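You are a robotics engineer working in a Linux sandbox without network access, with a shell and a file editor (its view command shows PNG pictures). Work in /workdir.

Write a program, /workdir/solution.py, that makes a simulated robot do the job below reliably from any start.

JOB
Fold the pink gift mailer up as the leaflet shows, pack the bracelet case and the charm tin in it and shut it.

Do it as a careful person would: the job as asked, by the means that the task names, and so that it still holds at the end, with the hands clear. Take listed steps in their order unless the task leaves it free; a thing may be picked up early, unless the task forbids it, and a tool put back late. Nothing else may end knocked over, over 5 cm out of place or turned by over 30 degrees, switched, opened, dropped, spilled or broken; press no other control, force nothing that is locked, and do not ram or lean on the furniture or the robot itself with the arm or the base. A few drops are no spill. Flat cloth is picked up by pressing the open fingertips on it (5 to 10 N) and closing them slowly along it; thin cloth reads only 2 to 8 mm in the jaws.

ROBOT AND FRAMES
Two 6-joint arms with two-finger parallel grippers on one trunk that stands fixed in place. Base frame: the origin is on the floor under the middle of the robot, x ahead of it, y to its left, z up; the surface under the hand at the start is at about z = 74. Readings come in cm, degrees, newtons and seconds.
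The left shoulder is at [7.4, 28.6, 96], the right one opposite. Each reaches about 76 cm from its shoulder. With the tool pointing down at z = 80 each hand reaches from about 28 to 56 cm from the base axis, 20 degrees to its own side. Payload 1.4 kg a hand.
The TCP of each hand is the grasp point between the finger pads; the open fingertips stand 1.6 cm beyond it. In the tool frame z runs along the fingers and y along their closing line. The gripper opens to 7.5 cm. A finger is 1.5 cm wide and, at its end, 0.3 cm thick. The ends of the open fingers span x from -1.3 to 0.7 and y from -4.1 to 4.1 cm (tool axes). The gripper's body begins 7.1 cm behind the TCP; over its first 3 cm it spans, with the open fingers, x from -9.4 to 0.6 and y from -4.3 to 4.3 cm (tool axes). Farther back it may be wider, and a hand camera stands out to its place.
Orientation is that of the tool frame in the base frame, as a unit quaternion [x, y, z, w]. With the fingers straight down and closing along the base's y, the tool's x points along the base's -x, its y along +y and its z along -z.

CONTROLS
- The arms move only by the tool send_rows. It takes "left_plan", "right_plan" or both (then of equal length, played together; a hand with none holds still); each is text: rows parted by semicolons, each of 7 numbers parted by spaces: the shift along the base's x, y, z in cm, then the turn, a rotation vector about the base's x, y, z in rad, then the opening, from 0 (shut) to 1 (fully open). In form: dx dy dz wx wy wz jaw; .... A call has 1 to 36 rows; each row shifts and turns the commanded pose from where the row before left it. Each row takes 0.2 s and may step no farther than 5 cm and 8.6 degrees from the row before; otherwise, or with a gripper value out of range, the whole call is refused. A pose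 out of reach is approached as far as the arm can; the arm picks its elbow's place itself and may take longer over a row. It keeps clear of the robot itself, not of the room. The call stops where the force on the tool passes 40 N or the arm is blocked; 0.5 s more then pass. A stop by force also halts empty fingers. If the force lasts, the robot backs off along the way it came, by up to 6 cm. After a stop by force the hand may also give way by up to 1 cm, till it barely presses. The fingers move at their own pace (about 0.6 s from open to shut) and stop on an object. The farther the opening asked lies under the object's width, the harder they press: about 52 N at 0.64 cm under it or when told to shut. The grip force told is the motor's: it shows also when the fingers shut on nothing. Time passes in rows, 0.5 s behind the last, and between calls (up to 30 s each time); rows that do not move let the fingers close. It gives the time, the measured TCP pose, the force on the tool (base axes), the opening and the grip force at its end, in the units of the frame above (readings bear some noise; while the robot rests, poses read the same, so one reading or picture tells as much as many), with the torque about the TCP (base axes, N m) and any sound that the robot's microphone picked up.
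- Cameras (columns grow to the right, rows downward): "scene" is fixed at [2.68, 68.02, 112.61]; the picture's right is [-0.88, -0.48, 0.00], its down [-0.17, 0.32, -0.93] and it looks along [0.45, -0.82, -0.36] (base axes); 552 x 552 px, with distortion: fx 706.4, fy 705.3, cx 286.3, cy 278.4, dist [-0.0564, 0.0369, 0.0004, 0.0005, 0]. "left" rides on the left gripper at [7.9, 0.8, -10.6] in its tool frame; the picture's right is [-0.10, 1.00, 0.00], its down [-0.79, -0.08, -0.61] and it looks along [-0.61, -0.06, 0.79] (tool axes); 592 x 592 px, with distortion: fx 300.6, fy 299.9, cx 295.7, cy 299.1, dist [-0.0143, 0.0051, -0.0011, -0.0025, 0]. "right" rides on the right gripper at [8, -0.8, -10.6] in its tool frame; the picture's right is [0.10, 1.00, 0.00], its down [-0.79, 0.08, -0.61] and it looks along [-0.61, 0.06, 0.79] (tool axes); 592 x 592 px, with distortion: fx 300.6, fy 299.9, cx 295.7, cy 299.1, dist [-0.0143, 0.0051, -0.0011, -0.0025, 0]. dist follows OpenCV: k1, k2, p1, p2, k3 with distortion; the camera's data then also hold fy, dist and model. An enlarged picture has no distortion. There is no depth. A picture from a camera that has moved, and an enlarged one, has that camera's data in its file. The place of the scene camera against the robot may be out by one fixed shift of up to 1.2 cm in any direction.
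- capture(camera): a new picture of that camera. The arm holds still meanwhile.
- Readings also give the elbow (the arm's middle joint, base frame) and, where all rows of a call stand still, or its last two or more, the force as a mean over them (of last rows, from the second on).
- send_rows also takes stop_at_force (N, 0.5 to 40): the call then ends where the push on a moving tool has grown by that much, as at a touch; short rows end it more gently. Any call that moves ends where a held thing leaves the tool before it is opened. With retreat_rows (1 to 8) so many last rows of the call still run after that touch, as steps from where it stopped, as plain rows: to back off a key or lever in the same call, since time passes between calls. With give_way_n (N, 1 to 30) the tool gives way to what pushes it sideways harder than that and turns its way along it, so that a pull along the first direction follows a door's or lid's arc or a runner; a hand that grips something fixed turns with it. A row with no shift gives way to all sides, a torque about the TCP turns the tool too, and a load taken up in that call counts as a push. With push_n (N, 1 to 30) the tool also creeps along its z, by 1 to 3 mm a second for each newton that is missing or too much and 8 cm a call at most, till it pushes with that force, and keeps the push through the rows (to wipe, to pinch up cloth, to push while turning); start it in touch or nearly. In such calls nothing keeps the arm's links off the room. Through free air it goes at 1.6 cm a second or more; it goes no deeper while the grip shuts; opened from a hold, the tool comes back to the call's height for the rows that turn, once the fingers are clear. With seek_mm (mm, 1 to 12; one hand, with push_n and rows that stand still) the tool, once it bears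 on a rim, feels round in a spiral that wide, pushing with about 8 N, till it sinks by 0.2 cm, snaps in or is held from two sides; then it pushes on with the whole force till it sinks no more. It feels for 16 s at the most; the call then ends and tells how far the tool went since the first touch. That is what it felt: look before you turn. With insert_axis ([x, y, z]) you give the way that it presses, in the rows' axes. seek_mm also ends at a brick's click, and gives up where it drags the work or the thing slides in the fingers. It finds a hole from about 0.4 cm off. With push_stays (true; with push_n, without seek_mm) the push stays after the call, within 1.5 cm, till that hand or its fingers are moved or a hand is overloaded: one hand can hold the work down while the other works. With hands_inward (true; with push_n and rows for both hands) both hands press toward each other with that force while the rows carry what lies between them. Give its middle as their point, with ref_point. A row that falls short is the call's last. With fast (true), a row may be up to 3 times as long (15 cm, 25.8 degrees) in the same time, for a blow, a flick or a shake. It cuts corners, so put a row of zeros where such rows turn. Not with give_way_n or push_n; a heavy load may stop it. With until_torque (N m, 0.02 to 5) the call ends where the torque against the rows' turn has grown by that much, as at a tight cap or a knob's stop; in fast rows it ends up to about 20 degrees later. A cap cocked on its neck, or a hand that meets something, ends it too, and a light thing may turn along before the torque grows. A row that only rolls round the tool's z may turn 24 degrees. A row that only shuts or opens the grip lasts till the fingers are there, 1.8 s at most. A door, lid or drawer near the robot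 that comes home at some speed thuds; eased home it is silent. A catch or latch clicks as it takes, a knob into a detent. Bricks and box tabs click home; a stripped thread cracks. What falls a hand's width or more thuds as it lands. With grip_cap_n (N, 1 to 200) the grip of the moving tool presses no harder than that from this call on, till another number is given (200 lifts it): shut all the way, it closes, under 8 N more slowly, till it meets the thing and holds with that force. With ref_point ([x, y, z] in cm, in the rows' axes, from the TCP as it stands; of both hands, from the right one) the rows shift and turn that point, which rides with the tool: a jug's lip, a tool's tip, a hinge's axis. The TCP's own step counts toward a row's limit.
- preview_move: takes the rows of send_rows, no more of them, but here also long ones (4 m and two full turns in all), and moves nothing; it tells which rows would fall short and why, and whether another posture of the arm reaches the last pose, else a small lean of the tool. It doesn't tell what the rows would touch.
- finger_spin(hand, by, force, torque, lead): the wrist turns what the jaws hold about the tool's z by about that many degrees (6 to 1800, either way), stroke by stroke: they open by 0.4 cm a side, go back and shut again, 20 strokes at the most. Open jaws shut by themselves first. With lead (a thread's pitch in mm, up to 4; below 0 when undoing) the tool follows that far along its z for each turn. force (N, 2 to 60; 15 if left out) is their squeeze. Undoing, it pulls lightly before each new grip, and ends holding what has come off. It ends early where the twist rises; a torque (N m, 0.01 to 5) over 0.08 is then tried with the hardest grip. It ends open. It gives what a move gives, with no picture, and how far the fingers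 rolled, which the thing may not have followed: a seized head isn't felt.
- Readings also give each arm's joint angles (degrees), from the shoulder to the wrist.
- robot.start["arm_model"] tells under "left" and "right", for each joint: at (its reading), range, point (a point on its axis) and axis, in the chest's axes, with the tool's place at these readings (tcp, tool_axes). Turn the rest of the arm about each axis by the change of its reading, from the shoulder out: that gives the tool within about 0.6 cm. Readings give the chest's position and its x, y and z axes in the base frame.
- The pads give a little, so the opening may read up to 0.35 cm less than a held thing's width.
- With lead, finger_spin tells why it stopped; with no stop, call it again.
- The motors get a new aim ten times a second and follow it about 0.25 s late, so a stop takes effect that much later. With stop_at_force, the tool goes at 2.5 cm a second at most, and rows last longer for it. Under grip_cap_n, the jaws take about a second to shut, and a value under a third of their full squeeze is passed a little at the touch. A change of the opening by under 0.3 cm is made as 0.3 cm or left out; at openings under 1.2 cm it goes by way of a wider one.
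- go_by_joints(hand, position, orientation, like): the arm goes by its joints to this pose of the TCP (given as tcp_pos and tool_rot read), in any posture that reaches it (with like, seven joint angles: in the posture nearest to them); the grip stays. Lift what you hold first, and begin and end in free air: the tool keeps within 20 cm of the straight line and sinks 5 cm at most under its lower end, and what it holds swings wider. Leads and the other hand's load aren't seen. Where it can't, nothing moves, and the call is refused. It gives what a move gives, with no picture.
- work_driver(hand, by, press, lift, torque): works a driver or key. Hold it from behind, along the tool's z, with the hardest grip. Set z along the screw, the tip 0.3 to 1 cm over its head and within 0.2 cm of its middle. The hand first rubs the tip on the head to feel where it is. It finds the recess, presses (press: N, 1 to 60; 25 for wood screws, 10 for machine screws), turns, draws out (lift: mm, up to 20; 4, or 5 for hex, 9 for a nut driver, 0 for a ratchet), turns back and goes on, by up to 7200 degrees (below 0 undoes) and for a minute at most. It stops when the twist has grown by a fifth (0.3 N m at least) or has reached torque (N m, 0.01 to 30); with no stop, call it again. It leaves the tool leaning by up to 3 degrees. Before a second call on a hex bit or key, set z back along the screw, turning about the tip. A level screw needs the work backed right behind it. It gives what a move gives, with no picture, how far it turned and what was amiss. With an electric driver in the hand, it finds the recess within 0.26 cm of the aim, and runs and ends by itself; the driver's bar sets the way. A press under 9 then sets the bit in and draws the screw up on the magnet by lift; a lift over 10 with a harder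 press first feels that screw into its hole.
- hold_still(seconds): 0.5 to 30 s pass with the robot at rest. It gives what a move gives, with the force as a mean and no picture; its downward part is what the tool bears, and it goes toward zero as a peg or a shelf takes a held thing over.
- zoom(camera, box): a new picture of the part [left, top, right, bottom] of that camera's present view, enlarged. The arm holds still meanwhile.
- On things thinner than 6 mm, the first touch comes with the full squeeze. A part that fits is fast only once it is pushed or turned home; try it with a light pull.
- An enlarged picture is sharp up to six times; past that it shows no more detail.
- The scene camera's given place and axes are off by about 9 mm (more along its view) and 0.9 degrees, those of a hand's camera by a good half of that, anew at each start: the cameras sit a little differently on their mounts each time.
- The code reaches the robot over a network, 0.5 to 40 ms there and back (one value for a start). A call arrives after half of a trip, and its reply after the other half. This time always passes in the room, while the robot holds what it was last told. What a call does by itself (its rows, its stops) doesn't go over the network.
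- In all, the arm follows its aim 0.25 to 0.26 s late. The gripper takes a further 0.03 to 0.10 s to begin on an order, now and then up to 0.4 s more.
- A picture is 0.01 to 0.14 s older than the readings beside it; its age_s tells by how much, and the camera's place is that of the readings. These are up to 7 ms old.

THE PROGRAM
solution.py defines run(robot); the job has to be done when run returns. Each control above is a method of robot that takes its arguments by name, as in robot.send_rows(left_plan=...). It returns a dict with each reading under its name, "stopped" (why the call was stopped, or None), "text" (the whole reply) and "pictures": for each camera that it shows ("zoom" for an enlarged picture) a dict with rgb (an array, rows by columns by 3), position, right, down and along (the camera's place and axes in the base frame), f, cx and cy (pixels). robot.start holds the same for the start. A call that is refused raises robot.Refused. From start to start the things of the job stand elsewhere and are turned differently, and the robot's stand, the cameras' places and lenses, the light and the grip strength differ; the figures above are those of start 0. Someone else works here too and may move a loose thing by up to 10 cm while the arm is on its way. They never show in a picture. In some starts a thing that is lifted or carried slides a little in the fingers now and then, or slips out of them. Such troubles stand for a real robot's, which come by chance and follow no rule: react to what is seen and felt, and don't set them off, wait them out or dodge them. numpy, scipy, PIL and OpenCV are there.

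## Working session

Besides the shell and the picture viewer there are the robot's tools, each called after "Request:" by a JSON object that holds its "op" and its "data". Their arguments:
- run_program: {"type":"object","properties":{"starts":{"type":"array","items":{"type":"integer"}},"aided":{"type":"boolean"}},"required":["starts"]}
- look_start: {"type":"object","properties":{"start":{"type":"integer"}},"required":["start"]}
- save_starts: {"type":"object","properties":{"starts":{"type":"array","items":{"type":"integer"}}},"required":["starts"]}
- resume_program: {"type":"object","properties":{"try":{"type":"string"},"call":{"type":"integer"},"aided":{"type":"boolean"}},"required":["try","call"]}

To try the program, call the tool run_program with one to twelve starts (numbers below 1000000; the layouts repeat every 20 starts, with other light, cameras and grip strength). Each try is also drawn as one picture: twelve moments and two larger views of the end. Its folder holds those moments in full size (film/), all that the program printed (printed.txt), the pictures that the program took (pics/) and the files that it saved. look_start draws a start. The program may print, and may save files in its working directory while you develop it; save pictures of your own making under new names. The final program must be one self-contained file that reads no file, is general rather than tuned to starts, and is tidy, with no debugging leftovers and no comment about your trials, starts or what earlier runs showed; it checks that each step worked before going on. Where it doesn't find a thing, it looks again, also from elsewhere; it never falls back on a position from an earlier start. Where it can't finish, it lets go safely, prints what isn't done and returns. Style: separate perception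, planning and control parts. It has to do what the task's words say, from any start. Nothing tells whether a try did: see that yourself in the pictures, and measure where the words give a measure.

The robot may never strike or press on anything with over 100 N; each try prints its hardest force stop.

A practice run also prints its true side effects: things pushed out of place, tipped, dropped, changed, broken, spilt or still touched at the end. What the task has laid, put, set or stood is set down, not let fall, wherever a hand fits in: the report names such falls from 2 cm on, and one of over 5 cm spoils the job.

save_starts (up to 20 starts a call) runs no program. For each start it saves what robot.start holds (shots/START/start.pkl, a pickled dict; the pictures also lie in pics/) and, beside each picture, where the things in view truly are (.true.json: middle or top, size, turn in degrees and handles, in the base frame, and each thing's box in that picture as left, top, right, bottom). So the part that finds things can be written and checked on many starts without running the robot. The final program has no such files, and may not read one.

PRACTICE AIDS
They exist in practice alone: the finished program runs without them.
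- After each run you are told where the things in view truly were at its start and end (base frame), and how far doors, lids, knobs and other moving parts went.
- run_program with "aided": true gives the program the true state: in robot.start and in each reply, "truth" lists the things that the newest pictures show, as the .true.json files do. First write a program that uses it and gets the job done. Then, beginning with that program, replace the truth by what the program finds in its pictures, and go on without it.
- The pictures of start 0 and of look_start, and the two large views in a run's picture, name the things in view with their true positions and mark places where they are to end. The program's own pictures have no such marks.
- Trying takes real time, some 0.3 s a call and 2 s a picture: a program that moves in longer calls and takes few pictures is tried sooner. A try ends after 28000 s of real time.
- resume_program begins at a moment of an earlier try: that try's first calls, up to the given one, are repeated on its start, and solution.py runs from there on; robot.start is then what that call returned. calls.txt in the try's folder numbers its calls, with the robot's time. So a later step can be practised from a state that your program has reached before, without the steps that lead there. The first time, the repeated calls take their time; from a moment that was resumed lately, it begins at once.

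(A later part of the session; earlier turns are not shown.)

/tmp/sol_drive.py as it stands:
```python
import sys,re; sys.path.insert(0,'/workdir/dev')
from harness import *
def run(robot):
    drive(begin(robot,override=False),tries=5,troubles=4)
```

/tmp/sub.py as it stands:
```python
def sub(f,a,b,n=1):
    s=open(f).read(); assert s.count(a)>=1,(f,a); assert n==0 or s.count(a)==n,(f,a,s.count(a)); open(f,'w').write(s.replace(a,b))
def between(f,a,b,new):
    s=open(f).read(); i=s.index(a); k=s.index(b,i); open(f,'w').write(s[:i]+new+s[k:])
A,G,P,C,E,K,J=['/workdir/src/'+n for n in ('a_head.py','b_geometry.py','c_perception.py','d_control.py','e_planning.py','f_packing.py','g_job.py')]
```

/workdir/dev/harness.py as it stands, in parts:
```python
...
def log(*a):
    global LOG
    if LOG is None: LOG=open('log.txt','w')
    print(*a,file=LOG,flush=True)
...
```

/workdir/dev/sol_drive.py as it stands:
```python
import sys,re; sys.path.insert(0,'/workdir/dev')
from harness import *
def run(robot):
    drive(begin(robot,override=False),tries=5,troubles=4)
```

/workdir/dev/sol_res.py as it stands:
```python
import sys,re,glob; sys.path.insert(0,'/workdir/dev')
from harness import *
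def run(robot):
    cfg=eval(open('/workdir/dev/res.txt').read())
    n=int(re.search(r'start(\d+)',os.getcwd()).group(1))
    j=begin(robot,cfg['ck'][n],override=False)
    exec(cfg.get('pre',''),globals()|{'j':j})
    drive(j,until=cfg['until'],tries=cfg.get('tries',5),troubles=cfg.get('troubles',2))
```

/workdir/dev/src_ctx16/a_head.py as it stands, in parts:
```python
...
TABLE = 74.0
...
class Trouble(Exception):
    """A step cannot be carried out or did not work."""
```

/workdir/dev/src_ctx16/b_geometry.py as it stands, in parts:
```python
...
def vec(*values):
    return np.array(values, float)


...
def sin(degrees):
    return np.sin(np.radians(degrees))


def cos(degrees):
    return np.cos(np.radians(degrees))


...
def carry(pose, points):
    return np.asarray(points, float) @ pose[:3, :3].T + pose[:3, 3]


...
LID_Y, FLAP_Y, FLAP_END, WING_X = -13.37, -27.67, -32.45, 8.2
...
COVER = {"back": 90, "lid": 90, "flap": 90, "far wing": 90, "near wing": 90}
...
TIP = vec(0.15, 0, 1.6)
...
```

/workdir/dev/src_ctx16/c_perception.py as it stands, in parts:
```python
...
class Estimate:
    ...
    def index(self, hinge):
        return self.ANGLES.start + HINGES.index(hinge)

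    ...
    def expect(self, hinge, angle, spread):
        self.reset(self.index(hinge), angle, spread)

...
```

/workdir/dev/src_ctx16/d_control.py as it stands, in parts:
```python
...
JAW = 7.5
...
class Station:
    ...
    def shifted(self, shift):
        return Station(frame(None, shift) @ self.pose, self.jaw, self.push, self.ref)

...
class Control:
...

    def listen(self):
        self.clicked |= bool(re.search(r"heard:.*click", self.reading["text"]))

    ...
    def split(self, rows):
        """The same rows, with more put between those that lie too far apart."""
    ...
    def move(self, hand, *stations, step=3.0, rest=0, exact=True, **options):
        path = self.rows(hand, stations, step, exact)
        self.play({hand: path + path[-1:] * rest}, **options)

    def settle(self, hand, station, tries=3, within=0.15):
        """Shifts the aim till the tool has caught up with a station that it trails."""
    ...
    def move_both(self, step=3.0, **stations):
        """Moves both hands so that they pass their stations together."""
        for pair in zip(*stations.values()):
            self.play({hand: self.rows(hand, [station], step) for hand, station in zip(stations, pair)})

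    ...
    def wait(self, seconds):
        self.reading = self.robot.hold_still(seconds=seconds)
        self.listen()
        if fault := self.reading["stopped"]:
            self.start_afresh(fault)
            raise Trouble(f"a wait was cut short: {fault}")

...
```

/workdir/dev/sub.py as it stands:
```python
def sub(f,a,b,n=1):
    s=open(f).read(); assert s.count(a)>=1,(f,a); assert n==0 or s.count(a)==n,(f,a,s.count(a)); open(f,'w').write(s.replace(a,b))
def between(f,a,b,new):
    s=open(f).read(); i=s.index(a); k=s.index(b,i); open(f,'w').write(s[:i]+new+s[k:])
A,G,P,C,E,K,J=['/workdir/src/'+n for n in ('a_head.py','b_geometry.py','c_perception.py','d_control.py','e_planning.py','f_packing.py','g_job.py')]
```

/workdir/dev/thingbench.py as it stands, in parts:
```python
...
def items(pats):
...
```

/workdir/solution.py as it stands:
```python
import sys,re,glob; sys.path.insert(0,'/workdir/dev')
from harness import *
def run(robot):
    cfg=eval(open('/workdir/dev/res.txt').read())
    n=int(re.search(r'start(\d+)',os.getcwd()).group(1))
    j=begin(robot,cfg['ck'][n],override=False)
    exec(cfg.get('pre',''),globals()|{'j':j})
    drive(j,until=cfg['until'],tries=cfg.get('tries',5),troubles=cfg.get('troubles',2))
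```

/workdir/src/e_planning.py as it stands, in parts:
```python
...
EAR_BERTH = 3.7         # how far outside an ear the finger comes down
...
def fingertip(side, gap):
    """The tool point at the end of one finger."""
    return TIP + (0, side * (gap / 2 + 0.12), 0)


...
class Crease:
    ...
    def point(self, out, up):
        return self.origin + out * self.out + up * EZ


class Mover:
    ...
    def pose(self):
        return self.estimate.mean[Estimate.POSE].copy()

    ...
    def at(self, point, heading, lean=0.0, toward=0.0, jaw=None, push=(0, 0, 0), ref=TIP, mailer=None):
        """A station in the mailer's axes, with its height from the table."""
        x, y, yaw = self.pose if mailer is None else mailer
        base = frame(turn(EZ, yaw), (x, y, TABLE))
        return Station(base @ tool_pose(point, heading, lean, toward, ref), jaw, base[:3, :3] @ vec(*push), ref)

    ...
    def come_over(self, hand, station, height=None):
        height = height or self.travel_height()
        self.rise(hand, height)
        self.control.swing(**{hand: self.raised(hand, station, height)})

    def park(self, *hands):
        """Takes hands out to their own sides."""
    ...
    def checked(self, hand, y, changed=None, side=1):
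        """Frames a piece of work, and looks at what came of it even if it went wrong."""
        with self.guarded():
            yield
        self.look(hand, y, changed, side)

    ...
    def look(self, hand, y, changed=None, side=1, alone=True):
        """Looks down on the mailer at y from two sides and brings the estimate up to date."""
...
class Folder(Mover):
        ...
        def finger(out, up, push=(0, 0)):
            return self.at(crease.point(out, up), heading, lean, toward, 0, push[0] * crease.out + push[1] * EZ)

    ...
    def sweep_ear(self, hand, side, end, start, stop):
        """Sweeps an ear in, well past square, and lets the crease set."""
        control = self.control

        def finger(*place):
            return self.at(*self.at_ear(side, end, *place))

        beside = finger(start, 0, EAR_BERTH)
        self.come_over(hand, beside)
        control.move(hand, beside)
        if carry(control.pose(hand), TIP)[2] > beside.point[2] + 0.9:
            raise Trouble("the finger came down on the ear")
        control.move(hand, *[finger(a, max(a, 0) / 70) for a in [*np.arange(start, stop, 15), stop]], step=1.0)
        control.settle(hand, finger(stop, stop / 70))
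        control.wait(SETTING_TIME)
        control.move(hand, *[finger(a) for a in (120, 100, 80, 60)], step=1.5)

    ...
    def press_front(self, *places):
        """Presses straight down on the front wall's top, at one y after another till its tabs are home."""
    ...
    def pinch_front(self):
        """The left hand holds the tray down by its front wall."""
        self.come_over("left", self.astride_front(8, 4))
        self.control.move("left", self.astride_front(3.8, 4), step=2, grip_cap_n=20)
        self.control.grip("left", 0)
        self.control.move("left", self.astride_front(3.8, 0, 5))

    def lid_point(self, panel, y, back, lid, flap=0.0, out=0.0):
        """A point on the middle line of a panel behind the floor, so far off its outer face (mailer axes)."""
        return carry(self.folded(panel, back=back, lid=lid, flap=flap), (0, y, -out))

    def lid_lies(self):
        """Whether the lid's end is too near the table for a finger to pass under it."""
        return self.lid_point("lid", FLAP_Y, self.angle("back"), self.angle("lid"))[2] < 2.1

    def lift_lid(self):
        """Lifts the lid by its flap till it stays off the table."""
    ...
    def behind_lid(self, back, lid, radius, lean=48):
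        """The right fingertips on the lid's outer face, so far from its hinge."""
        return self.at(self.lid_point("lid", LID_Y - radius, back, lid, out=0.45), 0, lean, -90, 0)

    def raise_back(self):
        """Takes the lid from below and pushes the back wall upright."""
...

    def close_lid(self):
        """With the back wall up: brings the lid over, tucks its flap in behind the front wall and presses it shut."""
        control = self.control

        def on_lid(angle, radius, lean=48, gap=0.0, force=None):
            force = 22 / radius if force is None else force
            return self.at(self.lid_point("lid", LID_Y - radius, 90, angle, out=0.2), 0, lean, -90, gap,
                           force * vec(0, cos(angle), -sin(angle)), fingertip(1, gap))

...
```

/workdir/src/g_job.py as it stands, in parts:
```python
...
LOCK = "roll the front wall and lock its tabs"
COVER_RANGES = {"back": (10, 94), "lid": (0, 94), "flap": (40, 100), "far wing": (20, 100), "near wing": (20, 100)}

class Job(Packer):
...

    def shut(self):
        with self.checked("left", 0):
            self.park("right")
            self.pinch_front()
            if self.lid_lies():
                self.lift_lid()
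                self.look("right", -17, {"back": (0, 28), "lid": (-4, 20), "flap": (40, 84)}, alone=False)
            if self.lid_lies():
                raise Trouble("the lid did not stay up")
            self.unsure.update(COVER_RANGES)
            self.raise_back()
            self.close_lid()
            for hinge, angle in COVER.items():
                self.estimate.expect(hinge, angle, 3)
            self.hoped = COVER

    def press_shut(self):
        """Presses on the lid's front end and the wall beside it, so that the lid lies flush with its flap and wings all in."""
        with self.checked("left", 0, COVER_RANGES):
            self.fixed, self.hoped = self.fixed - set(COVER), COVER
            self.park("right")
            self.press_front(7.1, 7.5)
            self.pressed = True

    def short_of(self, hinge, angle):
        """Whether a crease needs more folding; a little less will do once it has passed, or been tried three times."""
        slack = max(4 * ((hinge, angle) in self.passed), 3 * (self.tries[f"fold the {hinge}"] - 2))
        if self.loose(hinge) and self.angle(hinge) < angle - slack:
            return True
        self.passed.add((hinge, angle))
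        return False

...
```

```bash
cd /workdir; cat > /tmp/ed.py <<'EOF'
import sys; sys.path.insert(0,'/workdir/dev')
from sub import *
s=open(E).read(); i=s.index('    def close_lid(self):')
s=s[:i]+'''    def on_lid(self, angle, radius, lean=48, gap=0.0, force=None):
        """A right fingertip that presses the lid so far from its hinge, with the back wall upright."""
        force = 22 / radius if force is None else force
        return self.at(self.lid_point("lid", LID_Y - radius, 90, angle, out=0.2), 0, lean, -90, gap,
                       force * vec(0, cos(angle), -sin(angle)), fingertip(1, gap))

    def astride_lid(self, angle, force=None):
        """One right finger presses the lid while the other backs the back wall."""
        return self.on_lid(angle, np.interp(angle, (60, 75, 90), (6.5, 7.0, 7.3)), np.interp(angle, (60, 90), (38, 12)), JAW, force)

    def backstop(self, held, z=5.3, lean=55, gap=1.8, push=0):
        """A left finger before the front wall, with the mailer where that hand held it."""
        return self.at((0, 7.7, z), 0, lean, 90, gap, (0, -push, 0), fingertip(1, gap), held)

    def set_backstop(self, held):
        """The left hand lets go of the front wall and leans out of the lid's way, but keeps the tray from sliding."""
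        self.control.move("left", self.backstop(held, 3.8, 0, 1.2), rest=2)
        self.control.move("left", *[self.backstop(held, z, lean, 3) for z, lean in ((4.2, 0), (5.2, 15), (5.3, 55))],
                          self.backstop(held), step=1)

    def bend_lid(self, held):
        """With the back wall pushed upright: bends the lid over, and opens the fingers to stand astride its hinge."""
        control, on_lid = self.control, self.on_lid
        control.move("right", self.behind_lid(78, 0, 0.0), self.behind_lid(80, 3, 6), on_lid(5, 7.5), on_lid(15, 7.5), step=1)
        self.set_backstop(held)
        control.move("right", *[on_lid(angle, 7.5) for angle in (25, 35, 42, 52)], step=0.8)
        control.move("right", on_lid(54, 7.3, 24), on_lid(54, 7, 24, JAW), step=0.8, rest=3)

    def catch_lid(self, held):
        """Comes from behind at a lid that has sprung half open, and pushes the back wall upright with the lower finger."""
        def lower_finger(y, push=0):
            return self.at((0, y, 4.6), 0, 64, -90, JAW, (0, push, 0), fingertip(-1, JAW))

        self.set_backstop(held)
        self.come_over("right", lower_finger(-18.5), TABLE + 12)
        self.control.move("right", lower_finger(-18.5), step=2)
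        self.control.move("right", lower_finger(-11), lower_finger(-8, 4), step=0.8)
        self.control.settle("right", lower_finger(-8, 4), tries=2)

    def tuck_flap(self, held):
        """With the tray set between both hands: brings the lid down with its flap behind the front wall."""
        control, astride = self.control, self.astride_lid

        def tip(y, z, push=0):
            return self.at((0, y, z), 0, 55, 90, 0, (0, -push, 0), mailer=held)

        def on_flap(angle):
            return tip(*self.lid_point("flap", FLAP_Y - 3.5, 90, 59, angle, out=0.25)[1:], max(angle - 65, 0) / 14)

        control.move("right", astride(60), step=0.8)
        control.move("left", self.backstop(held, push=8))
        control.settle("right", astride(60))
        control.move("left", tip(12.5, 6.5), tip(14, 11), tip(12, 14.5), on_flap(35), step=2)
        control.move("left", *[on_flap(angle) for angle in (50, 60, 70, 80, 90, 100, 112)], step=0.8)
        control.move_both(step=0.8, left=[tip(y, z, 3) for y, z in ((5.4, 9.1), (5.6, 7.9), (6.1, 7.3), (6.7, 7.2))],
                          right=[astride(angle, 5) for angle in (66, 72, 77, 80)])
        control.move("left", tip(12, 8.5), step=1.5)
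        control.move("right", astride(84, 8), step=0.6)
        control.wait(4)
        control.move("right", astride(80, 0), step=0.6)
        control.move("right", astride(80, 0).shifted((0, -1.5, 0)), astride(80, 0).shifted((0, -5, 8)), step=1.5)
'''
open(E,'w').write(s)
between(J,'    def shut(self):','    def short_of','''    def shut(self):
        held = self.pose
        with self.checked("left", 0):
            self.park("right")
            self.pinch_front()
            if self.lid_lies():
                self.lift_lid()
                self.look("right", -17, {"back": (0, 28), "lid": (-4, 20), "flap": (40, 84)}, alone=False)
            if self.lid_lies():
                raise Trouble("the lid did not stay up")
            if self.angle("lid") < 30:
                self.unsure.update(BENT_COVER | {"back": (10, 94), "lid": (0, 94)})
                self.raise_back()
                self.bend_lid(held)
            else:
                self.catch_lid(held)
            self.unsure.update(BENT_COVER)
            self.tuck_flap(held)
            for hinge, angle in COVER.items():
                self.estimate.expect(hinge, angle, 3)
            self.hoped = COVER

    def press_shut(self):
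        """Presses on the lid's front end and the wall beside it, so that the lid lies flush with its flap and wings all in."""
        with self.checked("left", 0, BENT_COVER):
            self.fixed, self.hoped = self.fixed - set(COVER), COVER
            self.park("right")
            self.press_front(7.1, 7.5)
            self.pressed = True

''')
sub(J,'COVER_RANGES = {"back": (10, 94), "lid": (0, 94), "flap": (40, 100), "far wing": (20, 100), "near wing": (20, 100)}','BENT_COVER = {"back": (46, 94), "lid": (36, 94), "flap": (50, 100), "far wing": (76, 100), "near wing": (76, 100)}')
EOF
python3 /tmp/ed.py; cp dev/sol_res.py solution.py
python3 - <<'EOF'
import glob,re
ck={}
for d in sorted(glob.glob('/workdir/runs/091_*')+glob.glob('/workdir/runs/085_*')):
    try: m=re.search(r'STEP #(\d+) shut the lid',open(d+'/log.txt').read())
    except: continue
    if m: ck[int(d.split('start')[1])]='%s/ck_%03d.pkl'%(d,int(m.group(1))); print(d,m.group(1))
open('/workdir/dev/res.txt','w').write(repr(dict(ck=ck,until=None,tries=4,troubles=2)))
EOF
```

```text
/workdir/runs/085_start151 1018
/workdir/runs/085_start152 739
/workdir/runs/085_start153 894
/workdir/runs/085_start154 849
/workdir/runs/085_start155 806
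/workdir/runs/085_start156 814
/workdir/runs/085_start157 837
/workdir/runs/085_start159 767
/workdir/runs/091_start201 697
/workdir/runs/091_start202 902
/workdir/runs/091_start207 816
/workdir/runs/091_start210 946
/workdir/runs/091_start211 1011
/workdir/runs/091_start212 679
/workdir/runs/091_start213 928
/workdir/runs/091_start214 821
```

Request:
{"op": "resume_program", "data": {"try": "091_start210", "call": 946, "aided": true}}

```text
start 210: the program ran to its end; ended at 1683 s after 70 calls; force stops 0; side effects: none; picture: runs/095_start210/film.png
truly, at the start (base frame, cm): pink gift mailer middle [32.3, 10.9, 74.1], turned 173.0 degrees; bracelet case middle [34.4, -29.5, 74.9], turned -153.0 degrees; pink gift mailer inside top [32.2, 10.7, 74.3], turned 173.0 degrees; charm tin middle [32.4, 39.2, 74.8], turned 90.0 degrees; pink gift mailer lid middle [29.9, -9.5, 74.1], turned to 0.0 degrees (shut 90.0, open 0.0); pink gift mailer left lid wing middle [40.2, -11.0, 74.1], turned to 0.0 degrees (shut 90.0, open 0.0); pink gift mailer back wall middle [31.1, 0.4, 74.1], turned to -0.0 degrees (shut 90.0, open 0.0); pink gift mailer lid flap middle [28.8, -19.0, 74.1], turned to 0.0 degrees (shut 90.0, open 0.0); pink gift mailer left back ear middle [42.5, -0.6, 74.1], turned to 0.0 degrees (shut 90.0, open 0.0); pink gift mailer right lid wing middle [19.6, -8.7, 74.1], turned to 0.0 degrees (shut 90.0, open 0.0); pink gift mailer wall top middle [33.8, 24.5, 74.1], turned to -0.0 degrees (shut 90.0, open 0.0); pink gift mailer inner wall middle [34.2, 27.6, 74.1], turned to -0.0 degrees (shut 90.0, open 0.0); pink gift mailer front wall middle [33.5, 21.3, 74.1], turned to -0.0 degrees (shut 90.0, open 0.0); pink gift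 mailer right front ear middle [22.0, 22.4, 74.1], turned to -0.0 degrees (shut 90.0, open 0.0); pink gift mailer right back ear middle [19.7, 2.0, 74.1], turned to 0.0 degrees (shut 90.0, open 0.0); pink gift mailer left side middle [43.7, 9.5, 74.1], turned to -0.0 degrees (shut 90.0, open 0.0)
truly, at the end (base frame, cm): pink gift mailer middle [40.0, 5.9, 74.1], turned 178.0 degrees; pink gift mailer wall top middle [40.3, 13.2, 79.9], turned to 90.2 degrees (shut 90.0, open 0.0); pink gift mailer front wall middle [40.3, 13.6, 77.0], turned to 89.5 degrees (shut 90.0, open 0.0); pink gift mailer lid flap middle [40.3, 12.4, 77.9], turned to 88.2 degrees (shut 90.0, open 0.0); pink gift mailer inner wall middle [40.3, 12.9, 77.0], turned to 90.1 degrees (shut 90.0, open 0.0); folding leaflet middle [60.6, 38.8, 87.3], turned 91.0 degrees; pink gift mailer right lid wing middle [32.0, 5.9, 77.9], turned to 95.6 degrees (shut 90.0, open 0.0); pink gift mailer right side middle [31.3, 6.2, 77.0], turned to 89.2 degrees (shut 90.0, open 0.0); pink gift mailer lid middle [40.0, 5.2, 80.1], turned to 90.5 degrees (shut 90.0, open 0.0); pink gift mailer left lid wing middle [48.2, 5.2, 77.9], turned to 89.4 degrees (shut 90.0, open 0.0); pink gift mailer left side middle [48.7, 5.6, 77.0], turned to 89.2 degrees (shut 90.0, open 0.0); pink gift mailer right back ear middle [34.0, -1.2, 77.0], turned to 89.4 degrees (shut 90.0, open 0.0); pink gift mailer back wall middle [39.7, -1.9, 77.0], turned to 87.7 degrees (shut 90.0, open 0.0)
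truly, parts that move: pink gift mailer lid turns from 90 (shut) to 0 (open) degrees: 0 at the start, -1 to 90.5 on the way, 90.5 at the end; pink gift mailer left lid wing turns from 90 (shut) to 0 (open) degrees: 0 at the start, 0 to 157.9 on the way, 89.4 at the end; pink gift mailer back wall turns from 90 (shut) to 0 (open) degrees: -0 at the start, -2 to 90.5 on the way, 87.7 at the end; pink gift mailer lid flap turns from 90 (shut) to 0 (open) degrees: 0 at the start, 0 to 115.2 on the way, 88.2 at the end; pink gift mailer left back ear turns from 90 (shut) to 0 (open) degrees: 0 at the start, -3.8 to 169.8 on the way, 89.5 at the end; pink gift mailer right lid wing turns from 90 (shut) to 0 (open) degrees: 0 at the start, 0 to 161.4 on the way, 95.6 at the end; pink gift mailer wall top turns from 90 (shut) to 0 (open) degrees: -0 at the start, -0 to 90.7 on the way, 90.2 at the end; pink gift mailer inner wall turns from 90 (shut) to 0 (open) degrees: -0 at the start, -0.8 to 122 on the way, 90.1 at the end
```

```bash
cd /workdir; f=$(ls -d runs/* | tail -1); grep -v "park\|picture_from\|rise:\|lift_lid\|raise_back\|press_front" $f/log.txt | cut -c1-210 | head -70
```

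```text
STEP #946 shut the lid  t=0 [39.4  6.6 -3. ]
  #947 come_over:122  l[-0.2 7.8 8.8] lag[-0.2 0.5 -0.1] F[7. -2. -1.] w4.06 g0 box 39.4 6.0 74.1 y-3 t0 | F=90 R=89 I=90 Fl=67 fS=89 fFE=90 fBE=90 fW=89? nS=89 nFE=90 nBE=91 nW=96
  #948 pinch_front:494  l[-0.2 7.8 4. ] lag[-0.2 0.5 0.2] F[-2. 1. 2.] w3.99 g0 | 
  #949 pinch_front:495  l[-0.1 7.7 4. ] lag[-0.1 0.4 0.2] F[-0. 0. 2.] w0.92 g30 box 39.5 6.4 74.2 y-3 t0 | I=92
  #950 pinch_front:496  l[-0.1 7.7 3.9] lag[-0.1 0.4 0.1] F[0. 0. 8.] w0.92 g30 | 
  #951 come_over:122  r[-0.1 -31. 9.1] lag[-0.1 -0.8 0.2] F[-6. -0. 1.] w3.07 g0 | 
LOOK #962 right ok pose[39.4  7.2 -2.7] err[-0.   0.9  0.3] R=89(-3.3) B=-0(+11.0?) L=-1(-0.2?) Fl=67(+0.6)
  #963 come_over:122  r[0.2 -34.3 11.6] lag[0.2 -0.5 0.2] F[0. 1. 2.] | B=10
  #973 bend_lid:578  r[-0.2 -6.2 13.7] lag[-0.2 -0.3 0.5] F[-5. -5. 1.] box 39.4 6.4 74.2 y-3 t1 | B=90 L=10
  #974 set_backstop:571  l[0. 7.9 3.8] lag[-0. 0.7 0. ] F[-4. 2. 1.] w1.22 g0 box 39.5 6.6 74.1 y-3 t0 | F=90 R=88
  #975 set_backstop:572  l[0.2 8. 4.9] lag[0.1 0.8 -0.4] F[-3. 0. 2.] w1.85 g0 box 39.5 6.7 74.1 y-2 t0 | 
  #976 bend_lid:580  r[-0.4 -2.3 11. ] lag[-0.4 -0.5 0.4] F[-6. -5. 4.] | L=44
  #977 bend_lid:581  r[0. -2.2 10.2] lag[0. -0.1 0.1] F[6. 4. 0.] box 39.9 6.6 74.1 y-2 t0 | L=52
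  #978 tuck_flap:604  r[-0.2 -2.8 9. ] lag[-0.2 -0.7 -0.3] F[4. 2. 0.] | L=58
  #979 tuck_flap:605  l[-0. 7.2 5.6] lag[-0.1 0. 0.3] F[2. 3. -1.] w1.85 g0 box 40.0 6.1 74.1 y-2 t0 | F=90 L=61
  #980 tuck_flap:606  r[0.2 -2.2 9.4] lag[-0. -0.6 -0.1] F[-6. -4. 2.] box 40.1 5.9 74.1 y-2 t0 | I=92 L=59
  #981 tuck_flap:606  r[0.1 -2.1 9.4] lag[0. -0.6 -0. ] F[1. -2. 2.] | 
  #982 tuck_flap:606  r[0. -2.1 9.4] lag[0.1 -0.6 0. ] F[4. -1. 3.] | L=60
  #983 tuck_flap:607  l[-0.3 8.2 13.2] lag[-0.4 0.7 -0.1] F[7. 3. -2.] | F=90 R=87
  #984 tuck_flap:608  l[-0.1 5.4 10.1] lag[-0.2 0.5 0.2] F[-2. 2. 4.] | Fl=98
  #985 tuck_flap:609  l[-0.1 5.3 9.3] lag[-0.1 0.5 0.2] F[-4. 2. 3.] r[0.1 -1.9 9. ] lag[0.1 -0.3 0.2] F[-6. -4. 3.] | B=89 L=66 Fl=101
  #986 tuck_flap:609  l[-0.1 5.5 8.2] lag[-0.2 0.4 0.3] F[-0. 1. 4.] r[0.1 -1.7 8.2] lag[0.1 -0.5 -0. ] F[-5. -5. 2.] | B=86 L=76 Fl=96 fBE=89 nBE=89
  #987 tuck_flap:609  l[-0.1 5.8 7.6] lag[-0.2 0.3 0.3] F[-4. -1. 2.] r[0.1 -1.4 7.7] lag[0.1 -0.5 0.1] F[-6. -5. 4.] | B=88 L=77
  #988 tuck_flap:609  l[0.1 6.3 7.4] lag[0. 0.2 0.2] F[-6. -2. 2.] r[0.2 -1.2 7.5] lag[0.2 -0.5 0.2] F[-5. -5. 4.] | B=89 Fl=97
  #989 tuck_flap:611  l[0.5 11.8 8.6] lag[0.3 0.4 0.1] F[-6. -4. 2.] | L=79
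  #990 tuck_flap:612  r[0.2 -1.2 6.5] lag[0.2 -0.6 -0.4] F[-7. -4. 2.] | B=88 L=88 Fl=91
  #992 tuck_flap:614  r[0. -1.4 7.2] lag[0. -0.7 -0.1] F[6. 5. -2.] | L=90 Fl=89
  #993 tuck_flap:615  r[0.7 -5.9 15.3] lag[0.5 -0.2 0. ] F[0. 1. -2.] | 
LOOK #998 SHOWS True B=88 L=90 Fl=89 fW=89 nW=96
STEP #998 press the lid home  t=1656 [40.   6.5 -2. ]
  #999 come_over:122  l[-0.3 7.6 9.1] lag[-0.3 0.5 0.1] F[-1. 1. 2.] w2.38 g0 | 
LOOK #1015 SHOWS True B=88 L=90 Fl=88 fW=89 nW=96
DONE #1015 t=1679
LEFT None
```

```bash
cd /workdir; cat > /tmp/ed.py <<'EOF'
import sys; sys.path.insert(0,'/workdir/dev')
from sub import *
sub(C,'''    def listen(self):''','''    def trail(self, hand):
        """How far the tool is from where it was last sent."""
        station = self.station[hand]
        return carry(self.pose(hand), station.ref) - station.point

    def listen(self):''')
sub(E,'''        beside = finger(start, 0, EAR_BERTH)
        self.come_over(hand, beside)
        control.move(hand, beside)
        if carry(control.pose(hand), TIP)[2] > beside.point[2] + 0.9:
''','''        self.come_over(hand, finger(start, 0, EAR_BERTH))
        control.move(hand, finger(start, 0, EAR_BERTH))
        if control.trail(hand)[2] > 0.9:
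''')
between(E,'        def tip(y, z, push=0):\n            return self.at((0, y, z), 0, 55','        control.move("left", tip(12, 8.5)','''        def tip(y, z, push=0):
            return self.at((0, y + slid, z), 0, 55, 90, 0, (0, -push, 0), mailer=held)

        def on_flap(angle):
            return tip(*self.lid_point("flap", FLAP_Y - 3.5, 90, 59, angle, out=0.3)[1:], max(angle - 65, 0) / 14)

        control.move("right", astride(60), step=0.8)
        control.move("left", self.backstop(held, push=8))
        control.settle("right", astride(60))
        slid = control.trail("left")[1]
        control.move("left", tip(12.5, 6.5), tip(14, 11), tip(12, 14.5), on_flap(35), step=2)
        control.move("left", *[on_flap(angle) for angle in (50, 60, 70, 80, 90, 100, 112)], step=0.8)
        lag = control.trail("left")[1]
        control.move_both(step=0.8, left=[tip(y - lag, z, 3) for y, z in ((5.4, 9.1), (5.6, 7.9), (6.1, 7.3), (6.7, 7.2))],
                          right=[astride(angle, 5) for angle in (66, 72, 77, 80)])
''')
EOF
python3 /tmp/ed.py
```

```text
(no output)
```

Request:
{"op": "resume_program", "data": {"try": "091_start210", "call": 946, "aided": true}}

```text
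start 210: the program ran to its end; ended at 1682 s after 70 calls; force stops 0; side effects: none; picture: runs/096_start210/film.png
truly, at the start (base frame, cm): pink gift mailer middle [32.3, 10.9, 74.1], turned 173.0 degrees; bracelet case middle [34.4, -29.5, 74.9], turned -153.0 degrees; pink gift mailer inside top [32.2, 10.7, 74.3], turned 173.0 degrees; charm tin middle [32.4, 39.2, 74.8], turned 90.0 degrees; pink gift mailer lid middle [29.9, -9.5, 74.1], turned to 0.0 degrees (shut 90.0, open 0.0); pink gift mailer left lid wing middle [40.2, -11.0, 74.1], turned to 0.0 degrees (shut 90.0, open 0.0); pink gift mailer back wall middle [31.1, 0.4, 74.1], turned to -0.0 degrees (shut 90.0, open 0.0); pink gift mailer lid flap middle [28.8, -19.0, 74.1], turned to 0.0 degrees (shut 90.0, open 0.0); pink gift mailer left back ear middle [42.5, -0.6, 74.1], turned to 0.0 degrees (shut 90.0, open 0.0); pink gift mailer right lid wing middle [19.6, -8.7, 74.1], turned to 0.0 degrees (shut 90.0, open 0.0); pink gift mailer wall top middle [33.8, 24.5, 74.1], turned to -0.0 degrees (shut 90.0, open 0.0); pink gift mailer inner wall middle [34.2, 27.6, 74.1], turned to -0.0 degrees (shut 90.0, open 0.0); pink gift mailer front wall middle [33.5, 21.3, 74.1], turned to -0.0 degrees (shut 90.0, open 0.0); pink gift mailer right front ear middle [22.0, 22.4, 74.1], turned to -0.0 degrees (shut 90.0, open 0.0); pink gift mailer right back ear middle [19.7, 2.0, 74.1], turned to 0.0 degrees (shut 90.0, open 0.0); pink gift mailer left side middle [43.7, 9.5, 74.1], turned to -0.0 degrees (shut 90.0, open 0.0)
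truly, at the end (base frame, cm): pink gift mailer middle [40.0, 5.7, 74.1], turned 178.0 degrees; pink gift mailer wall top middle [40.3, 13.1, 79.9], turned to 90.4 degrees (shut 90.0, open 0.0); pink gift mailer front wall middle [40.3, 13.4, 77.0], turned to 89.5 degrees (shut 90.0, open 0.0); pink gift mailer lid flap middle [40.2, 12.3, 77.9], turned to 88.1 degrees (shut 90.0, open 0.0); pink gift mailer inner wall middle [40.3, 12.7, 77.0], turned to 89.8 degrees (shut 90.0, open 0.0); folding leaflet middle [60.5, 38.8, 87.3], turned 91.0 degrees; pink gift mailer right lid wing middle [32.0, 5.7, 77.9], turned to 95.3 degrees (shut 90.0, open 0.0); pink gift mailer right side middle [31.3, 6.1, 77.0], turned to 89.2 degrees (shut 90.0, open 0.0); pink gift mailer lid middle [39.9, 5.0, 80.1], turned to 90.6 degrees (shut 90.0, open 0.0); pink gift mailer left lid wing middle [48.2, 5.1, 77.9], turned to 89.4 degrees (shut 90.0, open 0.0); pink gift mailer right back ear middle [33.9, -1.4, 77.0], turned to 89.5 degrees (shut 90.0, open 0.0); pink gift mailer left side middle [48.7, 5.4, 77.0], turned to 89.2 degrees (shut 90.0, open 0.0); pink gift mailer back wall middle [39.7, -2.0, 77.0], turned to 87.7 degrees (shut 90.0, open 0.0)
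truly, parts that move: pink gift mailer lid turns from 90 (shut) to 0 (open) degrees: 0 at the start, -0.7 to 90.6 on the way, 90.6 at the end; pink gift mailer left lid wing turns from 90 (shut) to 0 (open) degrees: 0 at the start, 0 to 89.4 on the way, 89.4 at the end; pink gift mailer back wall turns from 90 (shut) to 0 (open) degrees: -0 at the start, -0.1 to 90.5 on the way, 87.7 at the end; pink gift mailer lid flap turns from 90 (shut) to 0 (open) degrees: 0 at the start, 0 to 116.5 on the way, 88.1 at the end; pink gift mailer left back ear turns from 90 (shut) to 0 (open) degrees: 0 at the start, 0 to 90.4 on the way, 89.6 at the end; pink gift mailer right lid wing turns from 90 (shut) to 0 (open) degrees: 0 at the start, 0 to 96 on the way, 95.3 at the end; pink gift mailer wall top turns from 90 (shut) to 0 (open) degrees: -0 at the start, -0 to 90.6 on the way, 90.4 at the end; pink gift mailer inner wall turns from 90 (shut) to 0 (open) degrees: -0 at the start, -0 to 92.9 on the way, 89.8 at the end
```

```bash
cd /workdir; cat > dev/tuck.sh <<'EOF'
#!/bin/bash
f=${1:-$(ls -d /workdir/runs/* | tail -1)}; grep -E "tuck_flap|catch_lid|LOOK|STEP|TROUBLE|STOP|DONE" $f/log.txt | sed -E 's/tuck_flap://; s/ 74\.[0-9] y/ y/; s/ t[01] / /' | cut -c1-180
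EOF
chmod +x dev/tuck.sh; dev/tuck.sh; sed -i "s#091_start210/ck_946#091_start210/ck_997#" dev/res.txt
```

```text
STEP #946 shut the lid  t=0 [39.4  6.6 -3. ]
LOOK #962 right ok pose[39.4  7.2 -2.8] err[0.  0.9 0.2] R=89(-3.3) B=-0(+11.6?) L=-1(-0.5?) Fl=67(+1.2)
  #978 603  r[-0.2 -2.8 8.9] lag[-0.2 -0.7 -0.4] F[-0. -1. 3.] | L=58
  #979 604  l[-0.2 7.3 5.6] lag[-0.3 0.1 0.3] F[-2. 3. 0.] w1.85 g0 box 39.9 6.1 y-2 | F=90 R=87 L=60
  #980 605  r[0.1 -2.4 9.3] lag[-0. -0.7 -0.3] F[-6. -5. 3.] | 
  #981 605  r[0. -2.1 9.3] lag[-0. -0.7 -0.2] F[-2. -4. 3.] | 
  #982 607  l[-0.3 8.1 13.1] lag[-0.4 0.7 -0.2] F[4. 2. -0.] | F=90
  #983 608  l[-0.2 5.4 10.1] lag[-0.2 0.6 0.2] F[1. 3. 2.] | B=89 L=62 Fl=99
  #984 610  l[-0.2 4.7 9.3] lag[-0.2 0.6 0.2] F[1. 3. 3.] r[0.1 -2. 8.9] lag[0.1 -0.4 0.1] F[-5. -6. 4.] | B=85 L=70 Fl=109 nBE=90
  #985 610  l[-0.2 4.8 8.2] lag[-0.2 0.5 0.3] F[-0. 3. 2.] r[0.1 -1.7 8.2] lag[0.1 -0.5 0. ] F[-5. -6. 5.] | L=75 Fl=116 fBE=89
  #986 610  l[-0.2 5.3 7.4] lag[-0.2 0.5 0.1] F[-6. 0. 2.] r[0.1 -1.4 7.7] lag[0.1 -0.6 0.1] F[-5. -6. 5.] | B=87 L=78 Fl=113
  #987 610  l[0.1 5.7 7.4] lag[0.1 0.3 0.2] F[-6. -1. 2.] r[0.1 -1.5 7.2] lag[0.1 -0.8 -0.1] F[-5. -6. 4.] box 40.0 5.6 y-2 | B=88 L=82 Fl=95
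  #988 612  l[0.3 11.7 8.7] lag[0.3 0.4 0.2] F[-6. -3. 2.] | 
  #989 613  r[0.2 -1.4 6.4] lag[0.2 -0.8 -0.5] F[-5. -5. 3.] | L=88 Fl=91
  #991 615  r[0.1 -1.5 7. ] lag[0.1 -0.8 -0.3] F[7. 6. -2.] | L=90 Fl=89
  #992 616  r[0.8 -6. 15.2] lag[0.6 -0.3 -0.1] F[0. 1. -2.] | 
LOOK #997 SHOWS True B=88 L=90 Fl=89 fW=89 nW=95
STEP #997 press the lid home  t=1655 [39.9  6.4 -2.2]
LOOK #1015 SHOWS True B=88 L=91 Fl=88 fW=89 nW=95
DONE #1015 t=1679
```

Request:
{"op": "resume_program", "data": {"try": "091_start210", "call": 997, "aided": true}}

```text
start 210: the program ran to its end; ended at 1739 s after 51 calls; force stops 0; side effects: none; picture: runs/097_start210/film.png
truly, at the start (base frame, cm): pink gift mailer middle [32.3, 10.9, 74.1], turned 173.0 degrees; bracelet case middle [34.4, -29.5, 74.9], turned -153.0 degrees; pink gift mailer inside top [32.2, 10.7, 74.3], turned 173.0 degrees; charm tin middle [32.4, 39.2, 74.8], turned 90.0 degrees; pink gift mailer lid middle [29.9, -9.5, 74.1], turned to 0.0 degrees (shut 90.0, open 0.0); pink gift mailer left lid wing middle [40.2, -11.0, 74.1], turned to 0.0 degrees (shut 90.0, open 0.0); pink gift mailer back wall middle [31.1, 0.4, 74.1], turned to -0.0 degrees (shut 90.0, open 0.0); pink gift mailer lid flap middle [28.8, -19.0, 74.1], turned to 0.0 degrees (shut 90.0, open 0.0); pink gift mailer left back ear middle [42.5, -0.6, 74.1], turned to 0.0 degrees (shut 90.0, open 0.0); pink gift mailer right lid wing middle [19.6, -8.7, 74.1], turned to 0.0 degrees (shut 90.0, open 0.0); pink gift mailer wall top middle [33.8, 24.5, 74.1], turned to -0.0 degrees (shut 90.0, open 0.0); pink gift mailer inner wall middle [34.2, 27.6, 74.1], turned to -0.0 degrees (shut 90.0, open 0.0); pink gift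 mailer front wall middle [33.5, 21.3, 74.1], turned to -0.0 degrees (shut 90.0, open 0.0); pink gift mailer right front ear middle [22.0, 22.4, 74.1], turned to -0.0 degrees (shut 90.0, open 0.0); pink gift mailer right back ear middle [19.7, 2.0, 74.1], turned to 0.0 degrees (shut 90.0, open 0.0); pink gift mailer left side middle [43.7, 9.5, 74.1], turned to -0.0 degrees (shut 90.0, open 0.0)
truly, at the end (base frame, cm): pink gift mailer middle [40.5, 7.5, 74.1], turned 178.0 degrees; pink gift mailer wall top middle [40.8, 14.9, 79.8], turned to 90.7 degrees (shut 90.0, open 0.0); pink gift mailer front wall middle [40.8, 15.2, 77.0], turned to 89.5 degrees (shut 90.0, open 0.0); pink gift mailer lid flap middle [40.8, 14.1, 77.8], turned to 87.9 degrees (shut 90.0, open 0.0); pink gift mailer inner wall middle [40.8, 14.5, 77.0], turned to 89.5 degrees (shut 90.0, open 0.0); pink gift mailer right lid wing middle [32.5, 7.5, 77.9], turned to 95.0 degrees (shut 90.0, open 0.0); pink gift mailer right side middle [31.8, 7.9, 77.0], turned to 89.3 degrees (shut 90.0, open 0.0); folding leaflet middle [61.1, 38.4, 87.3], turned 93.0 degrees; pink gift mailer lid middle [40.5, 6.8, 80.0], turned to 90.9 degrees (shut 90.0, open 0.0); pink gift mailer left lid wing middle [48.7, 6.9, 77.9], turned to 89.4 degrees (shut 90.0, open 0.0); pink gift mailer left side middle [49.2, 7.2, 77.0], turned to 89.3 degrees (shut 90.0, open 0.0); pink gift mailer right back ear middle [34.5, 0.4, 77.0], turned to 89.5 degrees (shut 90.0, open 0.0); pink gift mailer back wall middle [40.2, -0.3, 77.0], turned to 87.7 degrees (shut 90.0, open 0.0)
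truly, parts that move: pink gift mailer lid turns from 90 (shut) to 0 (open) degrees: 0 at the start, -0.8 to 90.9 on the way, 90.9 at the end; pink gift mailer left lid wing turns from 90 (shut) to 0 (open) degrees: 0 at the start, 0 to 89.4 on the way, 89.4 at the end; pink gift mailer back wall turns from 90 (shut) to 0 (open) degrees: -0 at the start, -0.1 to 90.5 on the way, 87.7 at the end; pink gift mailer lid flap turns from 90 (shut) to 0 (open) degrees: 0 at the start, 0 to 115.6 on the way, 87.9 at the end; pink gift mailer left back ear turns from 90 (shut) to 0 (open) degrees: 0 at the start, 0 to 90.4 on the way, 89.5 at the end; pink gift mailer right lid wing turns from 90 (shut) to 0 (open) degrees: 0 at the start, 0 to 96 on the way, 95 at the end; pink gift mailer wall top turns from 90 (shut) to 0 (open) degrees: -0 at the start, -0 to 91 on the way, 90.7 at the end; pink gift mailer inner wall turns from 90 (shut) to 0 (open) degrees: -0 at the start, -0 to 94.5 on the way, 89.5 at the end
```

```bash
cd /workdir; f=$(ls -d runs/* | tail -1); grep -v "park\|picture_from\|rise:\|lift_lid\|raise_back\|press_front" $f/log.txt | cut -c1-190 | head -50
```

```text
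STEP #997 shut the lid  t=0 [40.6  8.9 -2.3]
  #999 come_over:122  l[0. 7.8 23.5] lag[0. 0.5 0.1] F[-4. 1. -1.] w4.19 g0 | 
  #1000 pinch_front:493  l[-0.3 8. 4.1] lag[-0.3 0.7 0.3] F[0. -0. 2.] w3.89 g0 | 
  #1001 pinch_front:494  l[-0.1 8. 3.9] lag[-0.1 0.7 0.1] F[-4. 1. 1.] w0.89 g36 box 40.6 8.9 74.2 y-2 t0 | I=94 B=49
  #1002 pinch_front:495  l[-0.1 7.9 3.8] lag[-0.1 0.6 0. ] F[-7. 2. 5.] w0.89 g36 | 
  #1003 set_backstop:570  l[-0.1 8.4 3.8] lag[-0.1 0.7 -0. ] F[1. 0. 0.] w1.22 g0 | R=85
  #1004 set_backstop:571  l[0.1 8.4 5.1] lag[0.1 0.7 -0.2] F[-4. -2. 2.] w1.82 g0 box 40.6 8.6 74.1 y-2 t0 | L=46
  #1005 come_over:122  r[0. -19.3 12.1] lag[0. -0.8 0.1] F[-5. -1. 1.] | 
  #1006 catch_lid:589  r[0.1 -19. 4.9] lag[0.1 -0.5 0.3] F[0. -1. 4.] | 
  #1007 catch_lid:590  r[-0.3 -8. 5.7] lag[-0.3 -0. 1.1] F[-0. -3. 5.] | B=82 L=49
  #1008 catch_lid:591  r[-0.1 -8.2 4.5] lag[-0.3 -0.2 0.8] F[-4. -3. 4.] | B=79
  #1009 catch_lid:591  r[0. -8.1 4.5] lag[-0.3 -0.2 0.7] F[-4. -3. 2.] | 
  #1010 tuck_flap:603  r[0.4 -2.2 9.5] lag[0.4 -0.1 0.2] F[2. 1. -4.] box 40.7 8.8 74.1 y-2 t0 | B=85 L=63
  #1011 tuck_flap:604  l[0. 7.5 6. ] lag[0. -0.2 0.7] F[-5. -1. 2.] w1.82 g0 box 40.6 8.2 74.1 y-2 t0 | B=86 L=64
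  #1012 tuck_flap:605  r[0. -2.3 9.2] lag[0.2 -0.5 -0.2] F[2. -2. -2.] box 40.5 8.4 74.1 y-2 t0 | Fl=62
  #1013 tuck_flap:605  r[0. -2.2 9.3] lag[0.2 -0.5 -0.1] F[2. -2. -1.] | L=63 Fl=64
  #1014 tuck_flap:607  l[-0.4 8.4 13. ] lag[-0.4 0.7 -0.3] F[7. 2. -2.] box 40.5 8.6 74.1 y-2 t0 | 
  #1015 tuck_flap:608  l[-0.2 5.6 10.2] lag[-0.2 0.5 0.3] F[-1. 2. 3.] | B=84 L=66 Fl=97
  #1016 tuck_flap:610  l[-0. 4.9 9.5] lag[-0. 0.5 0.4] F[-1. 3. 2.] r[0.2 -2.1 8.9] lag[0.2 -0.5 0.1] F[-7. -5. 2.] box 40.6 7.7 74.1 y-2 t0 | L=70 Fl=100
  #1017 tuck_flap:610  l[-0. 5. 8.3] lag[-0. 0.4 0.4] F[-1. 3. 2.] r[0.2 -1.8 8.2] lag[0.2 -0.6 0.1] F[-6. -6. 3.] | B=86 L=75 Fl=106
  #1018 tuck_flap:610  l[-0. 5.5 7.6] lag[-0. 0.4 0.3] F[-3. -1. 2.] r[0.2 -1.5 7.6] lag[0.2 -0.7 -0.1] F[-5. -6. 2.] box 40.6 7.5 74.1 y-2 t0 | L=80 Fl=94
  #1019 tuck_flap:610  l[0.1 6. 7.5] lag[0.1 0.2 0.3] F[-7. -2. 1.] r[0.2 -1.3 7.3] lag[0.2 -0.6 0. ] F[-6. -6. 2.] | B=88 L=82
  #1020 tuck_flap:612  l[0.5 11.9 8.7] lag[0.5 0.3 0.2] F[-6. -3. 1.] | 
  #1021 tuck_flap:613  r[0.3 -1.2 6.5] lag[0.3 -0.7 -0.3] F[-6. -4. 2.] | L=88 Fl=91
  #1023 tuck_flap:615  r[0.1 -1.5 7.2] lag[0.1 -0.8 -0.1] F[7. 5. -1.] | L=90 Fl=89
  #1024 tuck_flap:616  r[0.7 -6. 15.3] lag[0.5 -0.3 0. ] F[-0. 1. -4.] | 
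LOOK #1029 SHOWS True B=88 L=90 Fl=89 fW=89 nW=95
STEP #1029 press the lid home  t=1712 [40.5  8.2 -2.2]
  #1030 come_over:122  l[-0.3 7.5 9.2] lag[-0.3 0.4 0.2] F[1. 0. 2.] w2.11 g0 | 
LOOK #1047 SHOWS True B=88 L=91 Fl=88 fW=89 nW=95
DONE #1047 t=1735
LEFT None
```

```bash
cd /workdir; python3 - <<'EOF'
import sys; sys.path.insert(0,'/workdir/dev')
from sub import *
sub(E,'self.backstop(held, push=8)','self.backstop(held, 4.9, push=8)')
EOF
cp dev/sol_drive.py solution.py
```

```text
(no output)
```

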